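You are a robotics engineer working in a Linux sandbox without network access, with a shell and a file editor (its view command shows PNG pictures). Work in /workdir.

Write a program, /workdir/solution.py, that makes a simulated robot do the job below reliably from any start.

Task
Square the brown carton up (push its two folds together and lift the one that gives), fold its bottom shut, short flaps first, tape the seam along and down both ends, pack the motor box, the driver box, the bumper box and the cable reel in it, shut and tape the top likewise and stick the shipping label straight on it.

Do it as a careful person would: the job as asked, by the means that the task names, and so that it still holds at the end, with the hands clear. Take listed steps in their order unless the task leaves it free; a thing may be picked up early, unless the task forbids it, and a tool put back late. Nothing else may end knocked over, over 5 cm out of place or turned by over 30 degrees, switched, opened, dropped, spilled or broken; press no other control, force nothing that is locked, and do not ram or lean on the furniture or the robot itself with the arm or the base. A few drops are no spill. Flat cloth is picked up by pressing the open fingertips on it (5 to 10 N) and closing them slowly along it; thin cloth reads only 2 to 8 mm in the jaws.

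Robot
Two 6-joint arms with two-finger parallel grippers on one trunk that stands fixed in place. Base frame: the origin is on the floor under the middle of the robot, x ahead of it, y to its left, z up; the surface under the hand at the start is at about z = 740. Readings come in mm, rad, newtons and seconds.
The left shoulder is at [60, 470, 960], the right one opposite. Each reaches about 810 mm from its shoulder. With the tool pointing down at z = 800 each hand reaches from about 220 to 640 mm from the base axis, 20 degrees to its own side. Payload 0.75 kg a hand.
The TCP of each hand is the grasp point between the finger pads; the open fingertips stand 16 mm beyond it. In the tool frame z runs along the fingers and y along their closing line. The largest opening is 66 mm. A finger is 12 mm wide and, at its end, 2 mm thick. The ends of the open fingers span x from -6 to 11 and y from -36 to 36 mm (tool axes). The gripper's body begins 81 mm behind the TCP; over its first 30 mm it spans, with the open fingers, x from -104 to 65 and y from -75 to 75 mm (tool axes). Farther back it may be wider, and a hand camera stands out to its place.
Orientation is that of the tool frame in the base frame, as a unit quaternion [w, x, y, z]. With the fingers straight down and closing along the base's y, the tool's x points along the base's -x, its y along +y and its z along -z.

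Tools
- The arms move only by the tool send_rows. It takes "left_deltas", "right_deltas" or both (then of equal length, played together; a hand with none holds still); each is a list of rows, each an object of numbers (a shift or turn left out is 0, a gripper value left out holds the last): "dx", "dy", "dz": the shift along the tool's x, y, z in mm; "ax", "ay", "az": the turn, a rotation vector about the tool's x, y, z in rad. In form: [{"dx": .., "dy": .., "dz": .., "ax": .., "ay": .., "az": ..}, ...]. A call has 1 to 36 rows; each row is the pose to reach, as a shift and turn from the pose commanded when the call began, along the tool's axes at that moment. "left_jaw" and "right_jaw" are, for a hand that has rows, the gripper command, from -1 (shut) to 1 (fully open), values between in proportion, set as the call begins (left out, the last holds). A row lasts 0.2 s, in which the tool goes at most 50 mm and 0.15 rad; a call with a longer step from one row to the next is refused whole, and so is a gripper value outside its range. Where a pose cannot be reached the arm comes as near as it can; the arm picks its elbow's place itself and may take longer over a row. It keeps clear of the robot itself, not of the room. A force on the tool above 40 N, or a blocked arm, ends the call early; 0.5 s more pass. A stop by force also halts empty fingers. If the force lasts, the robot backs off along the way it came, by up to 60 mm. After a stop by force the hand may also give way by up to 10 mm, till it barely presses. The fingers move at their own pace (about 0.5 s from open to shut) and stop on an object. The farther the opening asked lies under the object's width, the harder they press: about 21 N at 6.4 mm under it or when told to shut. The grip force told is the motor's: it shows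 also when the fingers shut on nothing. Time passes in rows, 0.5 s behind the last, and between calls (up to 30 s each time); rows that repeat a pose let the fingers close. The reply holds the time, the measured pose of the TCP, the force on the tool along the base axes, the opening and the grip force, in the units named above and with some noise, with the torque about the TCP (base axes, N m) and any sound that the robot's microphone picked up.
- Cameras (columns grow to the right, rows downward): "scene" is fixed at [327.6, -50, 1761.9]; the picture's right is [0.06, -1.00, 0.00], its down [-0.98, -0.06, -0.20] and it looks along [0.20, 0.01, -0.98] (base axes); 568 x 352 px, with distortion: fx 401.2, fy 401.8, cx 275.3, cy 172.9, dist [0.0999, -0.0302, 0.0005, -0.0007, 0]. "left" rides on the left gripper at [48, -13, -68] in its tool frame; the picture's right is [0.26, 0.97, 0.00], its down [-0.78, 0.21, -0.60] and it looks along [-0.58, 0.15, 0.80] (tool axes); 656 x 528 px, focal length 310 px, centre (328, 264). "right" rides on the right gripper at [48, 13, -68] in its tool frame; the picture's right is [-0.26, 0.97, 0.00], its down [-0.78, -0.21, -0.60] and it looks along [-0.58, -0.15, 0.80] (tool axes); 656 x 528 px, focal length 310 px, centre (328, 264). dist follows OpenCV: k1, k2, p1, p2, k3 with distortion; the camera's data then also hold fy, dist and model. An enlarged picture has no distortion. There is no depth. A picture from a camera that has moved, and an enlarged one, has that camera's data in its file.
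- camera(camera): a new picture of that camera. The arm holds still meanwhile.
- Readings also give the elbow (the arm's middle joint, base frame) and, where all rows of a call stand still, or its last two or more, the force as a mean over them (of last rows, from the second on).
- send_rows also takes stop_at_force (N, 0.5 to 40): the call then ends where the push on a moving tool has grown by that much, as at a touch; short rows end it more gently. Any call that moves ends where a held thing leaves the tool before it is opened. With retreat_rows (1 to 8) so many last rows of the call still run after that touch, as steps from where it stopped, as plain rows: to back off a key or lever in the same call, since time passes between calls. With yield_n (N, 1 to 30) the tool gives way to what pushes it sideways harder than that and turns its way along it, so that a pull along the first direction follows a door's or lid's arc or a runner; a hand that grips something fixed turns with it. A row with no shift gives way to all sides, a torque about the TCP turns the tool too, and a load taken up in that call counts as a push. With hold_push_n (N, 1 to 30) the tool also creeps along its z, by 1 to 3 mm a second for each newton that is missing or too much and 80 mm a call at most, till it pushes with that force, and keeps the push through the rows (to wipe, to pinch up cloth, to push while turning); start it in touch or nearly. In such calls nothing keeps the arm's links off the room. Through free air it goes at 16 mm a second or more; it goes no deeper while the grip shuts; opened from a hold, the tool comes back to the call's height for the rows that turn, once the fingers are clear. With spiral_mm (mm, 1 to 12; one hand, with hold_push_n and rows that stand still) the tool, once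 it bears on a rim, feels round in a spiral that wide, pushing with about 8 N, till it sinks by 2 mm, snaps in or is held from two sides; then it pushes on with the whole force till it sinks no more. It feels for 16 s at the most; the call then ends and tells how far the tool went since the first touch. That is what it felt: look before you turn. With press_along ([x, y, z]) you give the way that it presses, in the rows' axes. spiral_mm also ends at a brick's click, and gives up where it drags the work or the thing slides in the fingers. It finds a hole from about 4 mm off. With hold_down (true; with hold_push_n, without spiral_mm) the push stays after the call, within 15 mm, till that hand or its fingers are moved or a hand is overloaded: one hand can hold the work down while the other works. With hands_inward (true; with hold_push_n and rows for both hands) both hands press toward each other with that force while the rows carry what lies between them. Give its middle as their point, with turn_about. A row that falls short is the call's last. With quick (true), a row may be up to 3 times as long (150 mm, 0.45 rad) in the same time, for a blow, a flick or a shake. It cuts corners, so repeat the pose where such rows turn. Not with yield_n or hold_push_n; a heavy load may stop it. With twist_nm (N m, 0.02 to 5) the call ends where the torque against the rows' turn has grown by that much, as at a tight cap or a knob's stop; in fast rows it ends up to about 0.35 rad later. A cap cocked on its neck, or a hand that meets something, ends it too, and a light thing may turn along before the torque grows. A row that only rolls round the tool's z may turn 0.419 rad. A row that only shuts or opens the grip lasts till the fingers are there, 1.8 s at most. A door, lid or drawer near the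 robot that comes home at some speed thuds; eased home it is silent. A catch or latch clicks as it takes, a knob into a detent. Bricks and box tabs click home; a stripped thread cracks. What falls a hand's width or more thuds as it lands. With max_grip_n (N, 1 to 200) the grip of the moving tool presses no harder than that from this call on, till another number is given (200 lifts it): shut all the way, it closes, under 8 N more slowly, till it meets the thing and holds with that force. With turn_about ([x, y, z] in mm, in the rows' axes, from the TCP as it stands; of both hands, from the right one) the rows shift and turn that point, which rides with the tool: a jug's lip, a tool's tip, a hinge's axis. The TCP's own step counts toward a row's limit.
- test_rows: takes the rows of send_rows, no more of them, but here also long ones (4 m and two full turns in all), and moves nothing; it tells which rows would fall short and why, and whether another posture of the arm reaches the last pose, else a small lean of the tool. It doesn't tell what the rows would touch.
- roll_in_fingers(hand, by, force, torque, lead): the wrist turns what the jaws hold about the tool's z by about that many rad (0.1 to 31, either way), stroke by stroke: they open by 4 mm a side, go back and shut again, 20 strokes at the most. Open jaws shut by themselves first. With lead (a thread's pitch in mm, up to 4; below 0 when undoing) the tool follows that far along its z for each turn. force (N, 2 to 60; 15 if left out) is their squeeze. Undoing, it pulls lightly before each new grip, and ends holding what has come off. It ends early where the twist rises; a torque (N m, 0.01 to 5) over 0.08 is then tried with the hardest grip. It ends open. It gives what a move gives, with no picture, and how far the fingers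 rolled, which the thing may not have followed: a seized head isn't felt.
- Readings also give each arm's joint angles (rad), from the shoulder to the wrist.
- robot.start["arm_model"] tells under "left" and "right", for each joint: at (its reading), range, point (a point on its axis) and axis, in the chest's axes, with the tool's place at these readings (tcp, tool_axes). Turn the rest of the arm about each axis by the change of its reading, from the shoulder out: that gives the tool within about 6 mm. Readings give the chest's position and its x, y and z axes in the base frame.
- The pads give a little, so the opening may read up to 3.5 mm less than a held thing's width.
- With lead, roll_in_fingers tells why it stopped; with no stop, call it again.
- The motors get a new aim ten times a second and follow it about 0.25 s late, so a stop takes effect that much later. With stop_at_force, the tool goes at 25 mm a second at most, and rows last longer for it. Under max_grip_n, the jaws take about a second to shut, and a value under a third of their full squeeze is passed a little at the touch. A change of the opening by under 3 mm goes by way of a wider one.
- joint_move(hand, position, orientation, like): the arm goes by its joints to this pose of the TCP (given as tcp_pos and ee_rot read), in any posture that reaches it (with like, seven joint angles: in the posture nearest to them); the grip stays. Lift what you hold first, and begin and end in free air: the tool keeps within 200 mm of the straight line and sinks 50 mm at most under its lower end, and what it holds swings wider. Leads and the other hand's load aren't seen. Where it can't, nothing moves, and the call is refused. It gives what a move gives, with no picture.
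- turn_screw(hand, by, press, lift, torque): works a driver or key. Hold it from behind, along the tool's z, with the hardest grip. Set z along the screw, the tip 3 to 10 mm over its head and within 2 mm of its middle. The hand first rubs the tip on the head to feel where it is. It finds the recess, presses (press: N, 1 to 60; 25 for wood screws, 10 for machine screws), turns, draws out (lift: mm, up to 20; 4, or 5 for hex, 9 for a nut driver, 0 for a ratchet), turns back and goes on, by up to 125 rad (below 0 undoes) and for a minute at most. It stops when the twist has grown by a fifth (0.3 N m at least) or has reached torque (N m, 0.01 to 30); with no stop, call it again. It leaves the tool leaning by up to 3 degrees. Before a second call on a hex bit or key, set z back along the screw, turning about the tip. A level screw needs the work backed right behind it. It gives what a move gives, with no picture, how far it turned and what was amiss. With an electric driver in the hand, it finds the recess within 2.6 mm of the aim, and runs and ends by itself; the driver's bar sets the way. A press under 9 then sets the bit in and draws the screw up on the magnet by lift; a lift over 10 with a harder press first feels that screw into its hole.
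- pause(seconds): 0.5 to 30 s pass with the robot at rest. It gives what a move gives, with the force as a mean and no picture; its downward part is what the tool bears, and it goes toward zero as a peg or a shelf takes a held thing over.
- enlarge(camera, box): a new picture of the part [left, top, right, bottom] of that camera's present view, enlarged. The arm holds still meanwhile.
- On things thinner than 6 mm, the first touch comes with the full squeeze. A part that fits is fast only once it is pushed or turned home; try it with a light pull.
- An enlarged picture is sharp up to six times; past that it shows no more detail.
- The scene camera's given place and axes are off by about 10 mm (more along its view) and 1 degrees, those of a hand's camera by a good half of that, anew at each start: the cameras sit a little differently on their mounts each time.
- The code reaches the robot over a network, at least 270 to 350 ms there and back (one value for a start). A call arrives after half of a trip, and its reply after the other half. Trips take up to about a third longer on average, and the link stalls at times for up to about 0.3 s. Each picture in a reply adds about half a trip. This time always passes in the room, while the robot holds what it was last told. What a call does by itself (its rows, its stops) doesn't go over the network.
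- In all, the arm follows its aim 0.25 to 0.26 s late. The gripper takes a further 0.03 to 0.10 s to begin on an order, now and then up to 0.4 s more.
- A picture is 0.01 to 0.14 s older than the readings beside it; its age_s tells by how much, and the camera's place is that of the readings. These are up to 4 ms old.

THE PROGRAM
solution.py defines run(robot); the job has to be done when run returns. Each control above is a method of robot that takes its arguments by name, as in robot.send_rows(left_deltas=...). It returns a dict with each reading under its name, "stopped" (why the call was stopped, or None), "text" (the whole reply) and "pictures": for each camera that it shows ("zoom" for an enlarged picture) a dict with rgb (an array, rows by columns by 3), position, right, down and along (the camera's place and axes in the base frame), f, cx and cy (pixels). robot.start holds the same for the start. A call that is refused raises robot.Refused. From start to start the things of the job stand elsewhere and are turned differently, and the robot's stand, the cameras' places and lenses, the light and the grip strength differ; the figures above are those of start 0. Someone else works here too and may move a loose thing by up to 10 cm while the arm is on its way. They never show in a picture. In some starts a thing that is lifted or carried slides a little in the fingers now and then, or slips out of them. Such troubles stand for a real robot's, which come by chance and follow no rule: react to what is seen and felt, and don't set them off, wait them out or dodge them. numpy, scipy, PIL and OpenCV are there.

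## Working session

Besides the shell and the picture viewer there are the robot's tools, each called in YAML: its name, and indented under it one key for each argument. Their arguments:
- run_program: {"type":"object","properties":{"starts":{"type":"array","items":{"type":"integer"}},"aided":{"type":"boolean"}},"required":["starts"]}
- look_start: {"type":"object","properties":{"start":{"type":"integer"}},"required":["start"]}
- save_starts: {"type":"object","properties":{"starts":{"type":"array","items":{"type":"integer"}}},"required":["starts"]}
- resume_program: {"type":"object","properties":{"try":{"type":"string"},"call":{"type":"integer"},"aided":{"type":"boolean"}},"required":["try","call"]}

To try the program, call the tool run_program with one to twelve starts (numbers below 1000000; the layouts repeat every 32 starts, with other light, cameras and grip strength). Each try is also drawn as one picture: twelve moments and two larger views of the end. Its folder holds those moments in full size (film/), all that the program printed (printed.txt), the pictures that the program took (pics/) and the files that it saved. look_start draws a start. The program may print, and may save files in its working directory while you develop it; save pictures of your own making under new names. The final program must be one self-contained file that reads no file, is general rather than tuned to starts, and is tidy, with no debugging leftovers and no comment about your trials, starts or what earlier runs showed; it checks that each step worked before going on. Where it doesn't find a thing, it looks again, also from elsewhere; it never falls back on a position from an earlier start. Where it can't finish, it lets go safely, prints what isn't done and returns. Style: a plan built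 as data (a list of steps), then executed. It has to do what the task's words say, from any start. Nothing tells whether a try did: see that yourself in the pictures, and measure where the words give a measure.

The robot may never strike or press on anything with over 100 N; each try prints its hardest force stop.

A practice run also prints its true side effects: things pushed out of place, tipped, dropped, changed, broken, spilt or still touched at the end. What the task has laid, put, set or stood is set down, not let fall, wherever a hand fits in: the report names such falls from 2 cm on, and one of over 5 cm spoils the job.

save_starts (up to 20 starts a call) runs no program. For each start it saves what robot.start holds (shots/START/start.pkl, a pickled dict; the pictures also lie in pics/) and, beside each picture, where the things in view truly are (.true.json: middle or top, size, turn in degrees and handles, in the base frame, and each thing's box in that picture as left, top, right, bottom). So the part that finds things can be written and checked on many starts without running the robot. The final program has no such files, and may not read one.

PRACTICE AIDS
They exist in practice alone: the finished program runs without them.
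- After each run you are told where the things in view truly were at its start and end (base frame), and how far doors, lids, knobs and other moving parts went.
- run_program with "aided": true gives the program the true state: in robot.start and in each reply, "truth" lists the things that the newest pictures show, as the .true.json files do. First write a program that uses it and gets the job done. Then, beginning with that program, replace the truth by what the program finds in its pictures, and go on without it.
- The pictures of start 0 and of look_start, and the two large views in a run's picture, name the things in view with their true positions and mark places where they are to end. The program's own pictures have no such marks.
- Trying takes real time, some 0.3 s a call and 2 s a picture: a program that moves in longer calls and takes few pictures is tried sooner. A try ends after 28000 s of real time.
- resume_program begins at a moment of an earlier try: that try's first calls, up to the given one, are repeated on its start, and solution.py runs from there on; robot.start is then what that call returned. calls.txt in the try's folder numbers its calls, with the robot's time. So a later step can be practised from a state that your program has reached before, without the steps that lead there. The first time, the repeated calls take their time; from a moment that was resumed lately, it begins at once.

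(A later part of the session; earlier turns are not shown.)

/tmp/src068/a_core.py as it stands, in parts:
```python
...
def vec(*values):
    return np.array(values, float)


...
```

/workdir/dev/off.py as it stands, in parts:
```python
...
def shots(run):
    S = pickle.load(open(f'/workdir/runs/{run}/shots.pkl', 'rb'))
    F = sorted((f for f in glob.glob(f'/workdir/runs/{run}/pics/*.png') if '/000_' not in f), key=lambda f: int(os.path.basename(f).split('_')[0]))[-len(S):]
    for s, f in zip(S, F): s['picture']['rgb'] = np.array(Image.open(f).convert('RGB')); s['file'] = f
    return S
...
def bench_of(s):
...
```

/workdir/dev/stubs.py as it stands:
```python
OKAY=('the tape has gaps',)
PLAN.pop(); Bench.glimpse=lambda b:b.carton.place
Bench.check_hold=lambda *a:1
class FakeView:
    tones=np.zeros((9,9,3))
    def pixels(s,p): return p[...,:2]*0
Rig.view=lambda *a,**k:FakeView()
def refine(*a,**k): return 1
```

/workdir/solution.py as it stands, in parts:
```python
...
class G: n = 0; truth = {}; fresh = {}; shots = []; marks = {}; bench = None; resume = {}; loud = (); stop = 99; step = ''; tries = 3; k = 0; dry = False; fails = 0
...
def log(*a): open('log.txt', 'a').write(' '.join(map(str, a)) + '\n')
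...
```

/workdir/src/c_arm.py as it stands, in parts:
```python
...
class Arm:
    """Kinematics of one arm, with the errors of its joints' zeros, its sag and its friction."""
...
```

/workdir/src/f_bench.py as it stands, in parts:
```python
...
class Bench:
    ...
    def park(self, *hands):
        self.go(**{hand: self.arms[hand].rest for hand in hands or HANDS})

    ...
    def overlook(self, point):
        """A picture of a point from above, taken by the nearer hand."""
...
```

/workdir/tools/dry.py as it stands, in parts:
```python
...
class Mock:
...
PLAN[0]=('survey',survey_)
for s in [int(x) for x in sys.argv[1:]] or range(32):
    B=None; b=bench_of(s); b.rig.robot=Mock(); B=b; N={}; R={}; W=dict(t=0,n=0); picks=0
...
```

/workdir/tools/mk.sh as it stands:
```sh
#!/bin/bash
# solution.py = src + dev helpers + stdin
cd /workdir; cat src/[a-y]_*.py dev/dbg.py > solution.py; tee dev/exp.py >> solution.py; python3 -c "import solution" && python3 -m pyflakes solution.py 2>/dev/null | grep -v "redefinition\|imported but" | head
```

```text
truly, at the start (base frame, mm): brown carton middle [420.0, -75.0, 742.0], turned -90.0 degrees; motor box middle [325.0, 77.0, 759.0], turned 145.0 degrees; brown carton inside top [378.0, -75.0, 818.0], turned -90.0 degrees; driver box middle [357.0, 299.0, 751.0], turned 76.0 degrees; bumper box middle [463.0, 85.0, 756.0], turned -173.0 degrees; cable reel middle [446.0, 312.0, 757.0], turned -106.0 degrees; shipping label middle [550.0, 150.0, 815.0], turned -90.0 degrees; brown carton left bottom flap middle [338.0, -40.0, 748.0], turned to 0.0 degrees (shut 90.0, open 0.0); brown carton front bottom flap middle [334.0, -75.0, 742.0], turned to 0.0 degrees (shut 90.0, open 0.0); brown carton left wall middle [420.0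, -40.0, 748.0], turned to 2.0 degrees (shut 90.0, open 0.0); brown carton back bottom flap middle [334.0, -225.0, 751.0], turned to 0.0 degrees (shut 90.0, open 0.0); label feeder middle [576.0, 150.0, 777.0], turned -90.0 degrees; brown carton back wall middle [420.0, -225.0, 751.0], turned to 178.0 degrees (shut 90.0, open 0.0); brown carton left top flap middle [502.0, -40.0, 748.0], turned to 0.0 degrees (shut 90.0, open 0.0); brown carton front top flap middle [506.0, -75.0, 742.0], turned to 0.0 degrees (shut 90.0, open 0.0); brown carton back top flap middle [506.0, -225.0, 751.0], turned to 0.0 degrees (shut 90.0, open 0.0)
truly, at the end (base frame, mm): brown carton middle [420.0, -75.0, 742.0], turned -90.0 degrees; motor box middle [325.0, 77.0, 759.0], turned 145.0 degrees; brown carton inside top [378.0, -75.0, 818.0], turned -90.0 degrees; driver box middle [357.0, 299.0, 751.0], turned 76.0 degrees; bumper box middle [463.0, 85.0, 756.0], turned -173.0 degrees; cable reel middle [446.0, 312.0, 757.0], turned -106.0 degrees; shipping label middle [550.0, 150.0, 815.0], turned -90.0 degrees; brown carton right wall middle [420.0, -260.0, 744.0], turned to 2.0 degrees (shut 90.0, open 0.0); brown carton back bottom flap middle [334.0, -225.0, 751.0], turned to 0.0 degrees (shut 90.0, open 0.0); brown carton back wall middle [420.0, -225.0, 751.0], turned to 178.0 degrees (shut 90.0, open 0.0); red tape gun middle [454.0, -463.0, 769.0], turned 5.0 degrees; brown carton right top flap middle [502.0, -260.0, 744.0], turned to -0.0 degrees (shut 90.0, open 0.0); brown carton back top flap middle [506.0, -225.0, 751.0], turned to 0.0 degrees (shut 90.0, open 0.0); brown carton left bottom flap middle [338.0, -40.0, 748.0], turned to 0.0 degrees (shut 90.0,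 open 0.0); brown carton left wall middle [420.0, -40.0, 748.0], turned to 2.0 degrees (shut 90.0, open 0.0); brown carton front bottom flap middle [334.0, -75.0, 742.0], turned to 0.0 degrees (shut 90.0, open 0.0)
truly, parts that move: brown carton left bottom flap turns from 90 (shut) to 0 (open) degrees: 0 at the start, 0 to 0 on the way, 0 at the end; brown carton front bottom flap turns from 90 (shut) to 0 (open) degrees: 0 at the start, 0 to 0 on the way, 0 at the end; brown carton left wall turns from 90 (shut) to 0 (open) degrees: 2 at the start, 2 to 2 on the way, 2 at the end; brown carton back bottom flap turns from 90 (shut) to 0 (open) degrees: 0 at the start, 0 to 0 on the way, 0 at the end; brown carton back wall turns from 90 (shut) to 0 (open) degrees: 178 at the start, 178 to 178 on the way, 178 at the end; brown carton left top flap turns from 90 (shut) to 0 (open) degrees: 0 at the start, 0 to 0 on the way, 0 at the end; brown carton front top flap turns from 90 (shut) to 0 (open) degrees: 0 at the start, 0 to 0 on the way, 0 at the end; brown carton back top flap turns from 90 (shut) to 0 (open) degrees: 0 at the start, 0 to 0 on the way, 0 at the end

start 20: the program ran to its end; ended at 16 s after 7 calls; force stops 0; side effects: none; picture: runs/073_start20/film.png
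truly, at the start (base frame, mm): brown carton middle [484.0, -126.0, 742.0], turned -96.0 degrees; motor box middle [304.0, -25.0, 759.0], turned -155.0 degrees; brown carton inside top [442.0, -122.0, 818.0], turned -96.0 degrees; driver box middle [316.0, 115.0, 751.0], turned -16.0 degrees; bumper box middle [424.0, 240.0, 756.0], turned 80.0 degrees; cable reel middle [428.0, 93.0, 757.0], turned -180.0 degrees; shipping label middle [578.0, 196.0, 815.0], turned -124.0 degrees; brown carton front bottom flap middle [398.0, -117.0, 742.0], turned to 0.0 degrees (shut 90.0, open 0.0); brown carton left bottom flap middle [406.0, -82.0, 748.0], turned to 0.0 degrees (shut 90.0, open 0.0); brown carton back bottom flap middle [381.0, -266.0, 751.0], turned to 0.0 degrees (shut 90.0, open 0.0); brown carton left wall middle [488.0, -91.0, 748.0], turned to 2.0 degrees (shut 90.0, open 0.0); brown carton back wall middle [467.0, -275.0, 751.0], turned to 178.0 degrees (shut 90.0, open 0.0); label feeder middle [599.0, 181.0, 777.0], turned -124.0 degrees; brown carton left top flap middle [570.0, -100.0, 748.0], turned to 0.0 degrees (shut 90.0, open 0.0); brown carton front top flap middle [570.0, -136.0, 742.0], turned to 0.0 degrees (shut 90.0, open 0.0); brown carton back top flap middle [553.0, -285.0, 751.0], turned to 0.0 degrees (shut 90.0, open 0.0)
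truly, at the end (base frame, mm): brown carton middle [484.0, -126.0, 742.0], turned -96.0 degrees; motor box middle [304.0, -25.0, 759.0], turned -155.0 degrees; brown carton inside top [442.0, -122.0, 818.0], turned -96.0 degrees; driver box middle [316.0, 115.0, 751.0], turned -16.0 degrees; bumper box middle [424.0, 240.0, 756.0], turned 80.0 degrees; cable reel middle [428.0, 93.0, 757.0], turned -180.0 degrees; shipping label middle [578.0, 196.0, 815.0], turned -124.0 degrees; brown carton back bottom flap middle [381.0, -266.0, 751.0], turned to 0.0 degrees (shut 90.0, open 0.0); brown carton right wall middle [463.0, -310.0, 744.0], turned to 2.0 degrees (shut 90.0, open 0.0); brown carton back wall middle [467.0, -275.0, 751.0], turned to 178.0 degrees (shut 90.0, open 0.0); red tape gun middle [442.0, -453.0, 769.0], turned 2.0 degrees; brown carton back top flap middle [553.0, -285.0, 751.0], turned to 0.0 degrees (shut 90.0, open 0.0); brown carton front bottom flap middle [398.0, -117.0, 742.0], turned to 0.0 degrees (shut 90.0, open 0.0); brown carton left bottom flap middle [406.0, -82.0, 748.0], turned to 0.0 degrees (shut 90.0, open 0.0); brown carton left wall middle [488.0, -91.0, 748.0], turned to 2.0 degrees (shut 90.0, open 0.0); brown carton front top flap middle [570.0, -136.0, 742.0], turned to 0.0 degrees (shut 90.0, open 0.0)
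truly, parts that move: brown carton front bottom flap turns from 90 (shut) to 0 (open) degrees: 0 at the start, 0 to 0 on the way, 0 at the end; brown carton left bottom flap turns from 90 (shut) to 0 (open) degrees: 0 at the start, 0 to 0 on the way, 0 at the end; brown carton back bottom flap turns from 90 (shut) to 0 (open) degrees: 0 at the start, 0 to 0 on the way, 0 at the end; brown carton left wall turns from 90 (shut) to 0 (open) degrees: 2 at the start, 2 to 2 on the way, 2 at the end; brown carton back wall turns from 90 (shut) to 0 (open) degrees: 178 at the start, 178 to 178 on the way, 178 at the end; brown carton left top flap turns from 90 (shut) to 0 (open) degrees: 0 at the start, 0 to 0 on the way, 0 at the end; brown carton front top flap turns from 90 (shut) to 0 (open) degrees: 0 at the start, 0 to 0 on the way, 0 at the end; brown carton back top flap turns from 90 (shut) to 0 (open) degrees: 0 at the start, 0 to 0 on the way, 0 at the end

start 22: the program ran to its end; ended at 17 s after 7 calls; force stops 0; side effects: none; picture: runs/073_start22/film.png
truly, at the start (base frame, mm): brown carton middle [438.0, -57.0, 742.0], turned -64.0 degrees; motor box middle [330.0, 149.0, 759.0], turned 17.0 degrees; brown carton inside top [400.0, -75.0, 818.0], turned -64.0 degrees; driver box middle [380.0, 348.0, 751.0], turned 107.0 degrees; bumper box middle [464.0, 144.0, 756.0], turned -104.0 degrees; cable reel middle [489.0, 270.0, 757.0], turned 36.0 degrees; shipping label middle [646.0, 190.0, 815.0], turned -67.0 degrees; brown carton left bottom flap middle [348.0, -61.0, 748.0], turned to 0.0 degrees (shut 90.0, open 0.0); brown carton front bottom flap middle [360.0, -94.0, 742.0], turned to 0.0 degrees (shut 90.0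, open 0.0); brown carton left wall middle [423.0, -25.0, 748.0], turned to 2.0 degrees (shut 90.0, open 0.0); brown carton back bottom flap middle [425.0, -229.0, 751.0], turned to 0.0 degrees (shut 90.0, open 0.0); brown carton left top flap middle [497.0, 10.0, 748.0], turned to 0.0 degrees (shut 90.0, open 0.0); brown carton front top flap middle [516.0, -20.0, 742.0], turned to 0.0 degrees (shut 90.0, open 0.0); brown carton back wall middle [502.0, -192.0, 751.0], turned to 178.0 degrees (shut 90.0, open 0.0); brown carton back top flap middle [580.0, -155.0, 751.0], turned to 0.0 degrees (shut 90.0, open 0.0); label feeder middle [670.0, 200.0, 777.0], turned -67.0 degrees
truly, at the end (base frame, mm): brown carton middle [438.0, -57.0, 742.0], turned -64.0 degrees; motor box middle [330.0, 149.0, 759.0], turned 17.0 degrees; brown carton inside top [400.0, -75.0, 818.0], turned -64.0 degrees; driver box middle [380.0, 348.0, 751.0], turned 107.0 degrees; bumper box middle [464.0, 144.0, 756.0], turned -104.0 degrees; cable reel middle [489.0, 270.0, 757.0], turned 36.0 degrees; shipping label middle [646.0, 190.0, 815.0], turned -67.0 degrees; brown carton right bottom flap middle [443.0, -259.0, 744.0], turned to -0.0 degrees (shut 90.0, open 0.0); brown carton back bottom flap middle [425.0, -229.0, 751.0], turned to 0.0 degrees (shut 90.0, open 0.0); red tape gun middle [524.0, -427.0, 769.0], turned 3.0 degrees; brown carton back wall middle [502.0, -192.0, 751.0], turned to 178.0 degrees (shut 90.0, open 0.0); brown carton left wall middle [423.0, -25.0, 748.0], turned to 2.0 degrees (shut 90.0, open 0.0); brown carton left bottom flap middle [348.0, -61.0, 748.0], turned to 0.0 degrees (shut 90.0, open 0.0); brown carton left top flap middle [497.0, 10.0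, 748.0], turned to 0.0 degrees (shut 90.0, open 0.0); brown carton front bottom flap middle [360.0, -94.0, 742.0], turned to 0.0 degrees (shut 90.0, open 0.0); brown carton front top flap middle [516.0, -20.0, 742.0], turned to 0.0 degrees (shut 90.0, open 0.0)
truly, parts that move: brown carton left bottom flap turns from 90 (shut) to 0 (open) degrees: 0 at the start, 0 to 0 on the way, 0 at the end; brown carton front bottom flap turns from 90 (shut) to 0 (open) degrees: 0 at the start, 0 to 0 on the way, 0 at the end; brown carton left wall turns from 90 (shut) to 0 (open) degrees: 2 at the start, 2 to 2 on the way, 2 at the end; brown carton back bottom flap turns from 90 (shut) to 0 (open) degrees: 0 at the start, 0 to 0 on the way, 0 at the end; brown carton left top flap turns from 90 (shut) to 0 (open) degrees: 0 at the start, 0 to 0 on the way, 0 at the end; brown carton front top flap turns from 90 (shut) to 0 (open) degrees: 0 at the start, 0 to 0 on the way, 0 at the end; brown carton back wall turns from 90 (shut) to 0 (open) degrees: 178 at the start, 178 to 178 on the way, 178 at the end; brown carton back top flap turns from 90 (shut) to 0 (open) degrees: 0 at the start, 0 to 0 on the way, 0 at the end
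```

```bash
cd /workdir; tail -12 runs/073_start22/log.txt; cat tools/replay.py
```

```text
   PIC 2 n=5 scene take_stock:1221
   SEEN scene 1.00 motor box [319,162,759] ERR [-11.4,12.8,0.0] yaw -1 tilt 0
  [6 t=17] survey:1240 |l [340,69,985] e[0.3,0.9,0.4] F[0,0,2] w66 |r [355,-337,916] e[-1.2,0.7,-1.8] F[1,0,3] w66
FAILED Can't pickle <class '<run_path>.View'>: import of module '<run_path>' failed
solution.py", line 1899, in _
    G.shots.append(dict(n=G.n, camera=k.get('camera', c), picture={a: b for a, b in p.items() if a != 'rgb'}, reading=slim(s.reading), truth=r.get('truth'), state=state()
  File "solution.py", line 1950, in state
    return pickle.dumps(dict(n=G.n, truth=G.truth, things={n: (t.place, t.form) for n, t in every(b).items()}, on=[t.name for t in b.things],
        bench={k: v for k, v in b.__dict__.items() if k not in ('rig', 'arms', 'carton', 'leaflet', 'feeder', 'gun', 'label', 'goods', 'things')},
        errors=b.rig.errors, tones=b.rig.table_tones, reading=slim(b.rig.reading), scene=G.scene,
        arms={h: dict({k: a.__dict__[k] for k in ('goal', 'q_goal', 'sent', 'rub', 'push', 'contact', 'adrift', 'grip', 'weight')}, thing=a.thing and a.thing.name) for h,
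_pickle.PicklingError: Can't pickle <class '<run_path>.View'>: import of module '<run_path>' failed
# replay.py runs... : carton recognitions of a run, with the walls carried along
exec(open('/workdir/dev/off.py').read())
import warnings; warnings.simplefilter('ignore')
for run in sys.argv[1:]:
    S=shots(run); M={k:pickle.loads(v)['n'] for k,v in pickle.load(open(f'/workdir/runs/{run}/marks.pkl','rb')).items()}; out=run[-2:]; walls=88; cnt=Counter()
    for k,sh in enumerate(S):
        step=max(i for i in M if M[i]<sh['n']); by=sh['by'].split(':')[0]; cnt[step]+=1
        if sh['camera']!='scene' or step<5 or by not in('find_square','find_folded','glimpse') or cnt[step]>4: continue
        b,v=bench_of(sh); c=b.carton; c.form[0]=walls; end=-1 if step<12 else 1
        def find(t,states):
            global out; r=[]
            for st in states: s=b.recognise(t,v,130 if by!='glimpse' else 20,t.yaws if by!='glimpse' else [0],[st]); r.append((s,t.place,t.form))
            s=b.recognise(t,v,130,t.yaws,states) if by!='glimpse' else s
            out+=f' | {step}.{k+1}{by[5]} '+'/'.join(f'{100*x[0]:.0f}' for x in r)
        b.find=find
        if by=='glimpse': find(c,[(c.place,c.form)])
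        elif by=='find_square': find_square(b,*((180,90,0) if c.place[2,2]<0 else (0,90,180)))
        elif step in(5,6,16,17):
            w=flaps(end,False)[int((1 if step in(5,16) else -1)*c.place[:3,0]@top_frame(c.place)[:3,0]<0)]; find_folded(b,w,(88,50,0)); out+=f'>{c.form[w]:.0f}'
        else: find_folded(b,flaps(end,True),sorted((0,25,51,90),key=lambda a:abs(a-c.form[flaps(end,True)[0]]))); out+='>'+','.join(f'{x:.0f}' for x in c.form[flaps(end,True)])
        K,f=full_carton(v,b); walls=c.form[0]
        if K is not None: out+=f' e{c.middle[0]-K[0,3]:.0f},{c.middle[1]-K[1,3]:.0f}'
    print(out,f'w{walls:.0f}',flush=True)
```

```bash
cd /workdir; sed -i "s/'label', 'goods', 'things')}/'label', 'goods', 'things', 'last_view')}/" dev/dbg.py; sed -n 1,19p dev/off.py; sed -n 29,60p dev/off.py | cut -c1-200
```

```text
# offline helpers: exec(open('dev/off.py').read())
import os; os.environ['OMP_NUM_THREADS'] = os.environ['OPENBLAS_NUM_THREADS'] = '1'
import glob, pickle, json, time, sys
from PIL import Image
for _f in sorted(glob.glob('/workdir/src/[a-y]_*.py')): exec(compile(open(_f).read(), _f, 'exec'))
np.set_printoptions(precision=1, suppress=True, linewidth=200)
def things(s):
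    T = {}
    for c in ('scene', 'left', 'right'):
        for t in json.load(open(f'/workdir/shots/{s}/pics/000_{c}.true.json'))['things']: T[t['name']] = t
    return T
def start(s): return pickle.load(open(f'/workdir/shots/{s}/start.pkl', 'rb'))
class Stub:
    def __init__(s, st): s.start = st
def shots(run):
    S = pickle.load(open(f'/workdir/runs/{run}/shots.pkl', 'rb'))
    F = sorted((f for f in glob.glob(f'/workdir/runs/{run}/pics/*.png') if '/000_' not in f), key=lambda f: int(os.path.basename(f).split('_')[0]))[-len(S):]
    for s, f in zip(S, F): s['picture']['rgb'] = np.array(Image.open(f).convert('RGB')); s['file'] = f
    return S
def true_flat(T):
    t = T['brown carton inside']; return flat_pose(*t['top'][:2], TABLE, t['yaw'] + 90) @ pose((42, 0, 0))
os.system('rm -f /workdir/v/a.png')
def mkview(rig, s):
    r = s['reading']; v = View(s['camera'], s['picture'], {h: np.delete(r[h + '_joint angles'], 2) for h in HANDS}, {h: r[h + '_width'] for h in HANDS}); v.rgb = s['picture']['rgb']; v.truth = {t['nam
    return rig.develop(v)
PAL = np.uint8([(200, 200, 150), (150, 150, 120), (130, 80, 30), (255, 255, 255), (255, 120, 200), (0, 80, 255), (255, 0, 0), (255, 140, 0), (0, 200, 0), (0, 0, 0)])
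def labels(v): return np.uint8(PAL[v.colours] * (1 - .5 * v.hidden[..., None]) + v.hidden[..., None] * (0, 60, 60))
def draw(v, ts, k=2, crop=None):
    im = cv2.resize(v.rgb, None, fx=k, fy=k, interpolation=cv2.INTER_CUBIC); P = []
    for t in ts:
        e = Edges(v, t, 2, False, [s for o in ts if o is not t for s in o.solids()]); P += list(e.pixels)
        for p, ok in zip(e.pixels, np.any((e.weights > .2) & (abs(e.offsets) < 1.3), 1)): cv2.circle(im, tuple(np.int32(np.round((p + .5) * k - .5))), k // 2 + 1, (0, 255, 0) if ok else (255, 0, 255),
    if crop and P:
        c = (np.min(P, 0) + np.max(P, 0)) / 2 * k; r = int(np.ptp(P, axis=0).max() * k * .6); im = cv2.getRectSubPix(im, (2 * r, 2 * r), tuple(np.round(c) + .5))
    return im
def bench_of(s):
    d = pickle.loads(s['state']); st = dict(d['reading']); st['pictures'] = dict(scene=dict(d['scene'], rgb=np.zeros((352, 568, 3), np.uint8)))
    b = Bench(Rig(Stub(st))); T = {t.name: t for t in (b.carton, b.leaflet, b.feeder, b.gun, b.label, *b.goods.values())}
    for n, (p, f) in d['things'].items(): T[n].place, T[n].form = p, f
    b.things = [T[n] for n in d['on']]; b.__dict__.update(d['bench']); b.rig.set_errors(d['errors']); b.rig.table_tones = d['tones']
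    for h, a in d['arms'].items(): b.arms[h].__dict__.update(a, thing=T.get(a['thing']))
    for h, a in b.arms.items():
        if a.thing: a.thing.place = b.rig.where(h) @ inv(a.grip)
    return b, mkview(b.rig, s)
import re
_d = open('/workdir/dev/dbg.py').read(); exec(_d[_d.index('SIDES = '):_d.index('def versus')])
def full_carton(v, b):
    """true place and form of the carton in a shot, in the program's own frame (fitted)"""
    try: K, f = true_carton(v.truth)
    except Exception: return None, None
    if K is None or sum(n.startswith('brown carton') for n in v.truth) < 5: return None, None
```

```bash
cd /workdir; cat > tools/smoke.py <<'E'
# smoke.py RUN_start : run solution.py's survey (+clear the way until it needs new pictures) on recorded pictures
import os,sys,glob,pickle,numpy as np
from PIL import Image
run=sys.argv[1] if sys.argv[1:] else '068_start41'
S=pickle.load(open(f'/workdir/runs/{run}/shots.pkl','rb'))
F=sorted((f for f in glob.glob(f'/workdir/runs/{run}/pics/*.png') if '/000_' not in f),key=lambda f:int(os.path.basename(f).split('_')[0]))[-len(S):]
n1=pickle.loads(pickle.load(open(f'/workdir/runs/{run}/marks.pkl','rb'))[1])['n']
for s,f in zip(S,F): s['file']=f
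S=[s for s in S if s['n']<=n1]
os.makedirs('/tmp/smoke',exist_ok=True); os.chdir('/tmp/smoke'); os.system('rm -f log.txt')
g={'__name__':'sol'}; exec(compile(open('/workdir/solution.py').read(),'solution.py','exec'),g)
rigs=[]; old=g['Rig'].__init__
def init(r,robot): rigs.append(r); old(r,robot)
g['Rig'].__init__=init
def pic(s): return dict(s['picture'],rgb=np.array(Image.open(s['file']).convert('RGB')))
class Robot:
    class Refused(Exception): pass
    start=dict(S[0]['reading'],pictures=dict(scene=pic(S[0])))
    hands={h:iter([s for s in S if s['camera']==h]) for h in ('left','right')}
    def camera(r,camera):
        s=S[0] if camera=='scene' else next(r.hands[camera]); return dict(s['reading'],pictures={camera:pic(s)},truth=s['truth'])
    def enlarge(r,camera,box):
        v=rigs[0].scene; d=v.told[:3,:3]@np.append((np.add(box[:2],box[2:])/2-v.centre)/v.focal,1)
        s=max((s for s in S if s['camera']=='scene'),key=lambda s:np.dot(s['picture']['along'],d)); return dict(s['reading'],pictures=dict(zoom=pic(s)),truth=s['truth'])
    def send_rows(r,**k):
        return dict(rigs[0].reading,stopped=None,text='',**{h+'_joint angles':np.insert(a.q_goal,2,0) for h,a in rigs[0].arms.items()})
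    joint_move=send_rows
if 'G' in g: g['G'].stop=1
else: del g['PLAN'][1:]
g['run'](Robot())
E
tools/mk.sh <<'E'
G.tries=5
E
time python3 tools/smoke.py | cut -c1-200; grep SEEN /tmp/smoke/log.txt; cat /tmp/dry.txt
```

```text
== 0 find everything call 0 t=7
stopped at 1 call 31
                                                                                                                                                                                                        
   SEEN scene 0.94 motor box [346,217,759] ERR [-4.1,-7.1,0.0] yaw -3 tilt 0
   SEEN scene 1.00 label feeder [561,122,816] ERR [-6.3,-2.8,0.5] yaw 0 tilt 0
   SEEN scene 0.95 tape gun [519,-508,769] ERR [-3.0,0.7,0.0] yaw 2 tilt 0
   SEEN scene 1.00 bumper box [363,-38,756] ERR [-4.5,-2.6,0.0] yaw 2 tilt 0
   SEEN scene 0.94 driver box [342,91,751] ERR [-0.2,3.1,0.0] yaw -2 tilt 0
   SEEN scene 0.88 motor box [343,221,759] ERR [-6.7,-2.8,0.0] yaw -2 tilt 0
   SEEN scene 1.00 cable reel [473,54,757] ERR [-3.6,-1.5,0.0] yaw 6 tilt 0
Traceback (most recent call last):
  File "/workdir/tools/dry.py", line 66, in <module>
    try: step(b,*a)
         ~~~~^^^^^^
  File "/workdir/src/h_steps.py", line 575, in take_label
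    if sample(view.coloured('dark'), view.pixels(apply(feeder.place, grid((-15, -30), (50, 31), 5, 0)))).mean() < 0.6:
              ^^^^^^^^^^^^^
AttributeError: 'FakeView' object has no attribute 'coloured'
real	0m16.293s
user	0m17.439s
sys	0m0.356s
```

```bash
cd /workdir; sed -i 's/^    def pixels(s,p).*/&\n    def coloured(s,*a): return np.ones((9,9))/' dev/stubs.py; echo "Bench.close_up=lambda *a:FakeView()" >> dev/stubs.py; python3 - <<'E'
import sys
src=open('/workdir/tools/dry.py').read(); exec(src[:src.index('for s in [int(x)')])
B=None; b=bench_of(6); b.rig.robot=Mock(); B=b; N={}; R={}; W=dict(t=0,n=0)
for cam in ((0,0,0),(0,-700,0),(0,700,0)):
    for h,a in b.arms.items(): a.rest=Arm(h,cam).rest
    b.park()
    for x in (300,460,660):
        for y in (-640,-520,-200,-1,1,200,440):
            try: b.overlook(vec(x,y,780))
            except Trouble as e: print(x,y,e)
            if N: print(cam,x,y,N); N.clear()
E
(python3 tools/dry.py > /tmp/dry.txt 2>&1 &)
```

```text
(no output)
```

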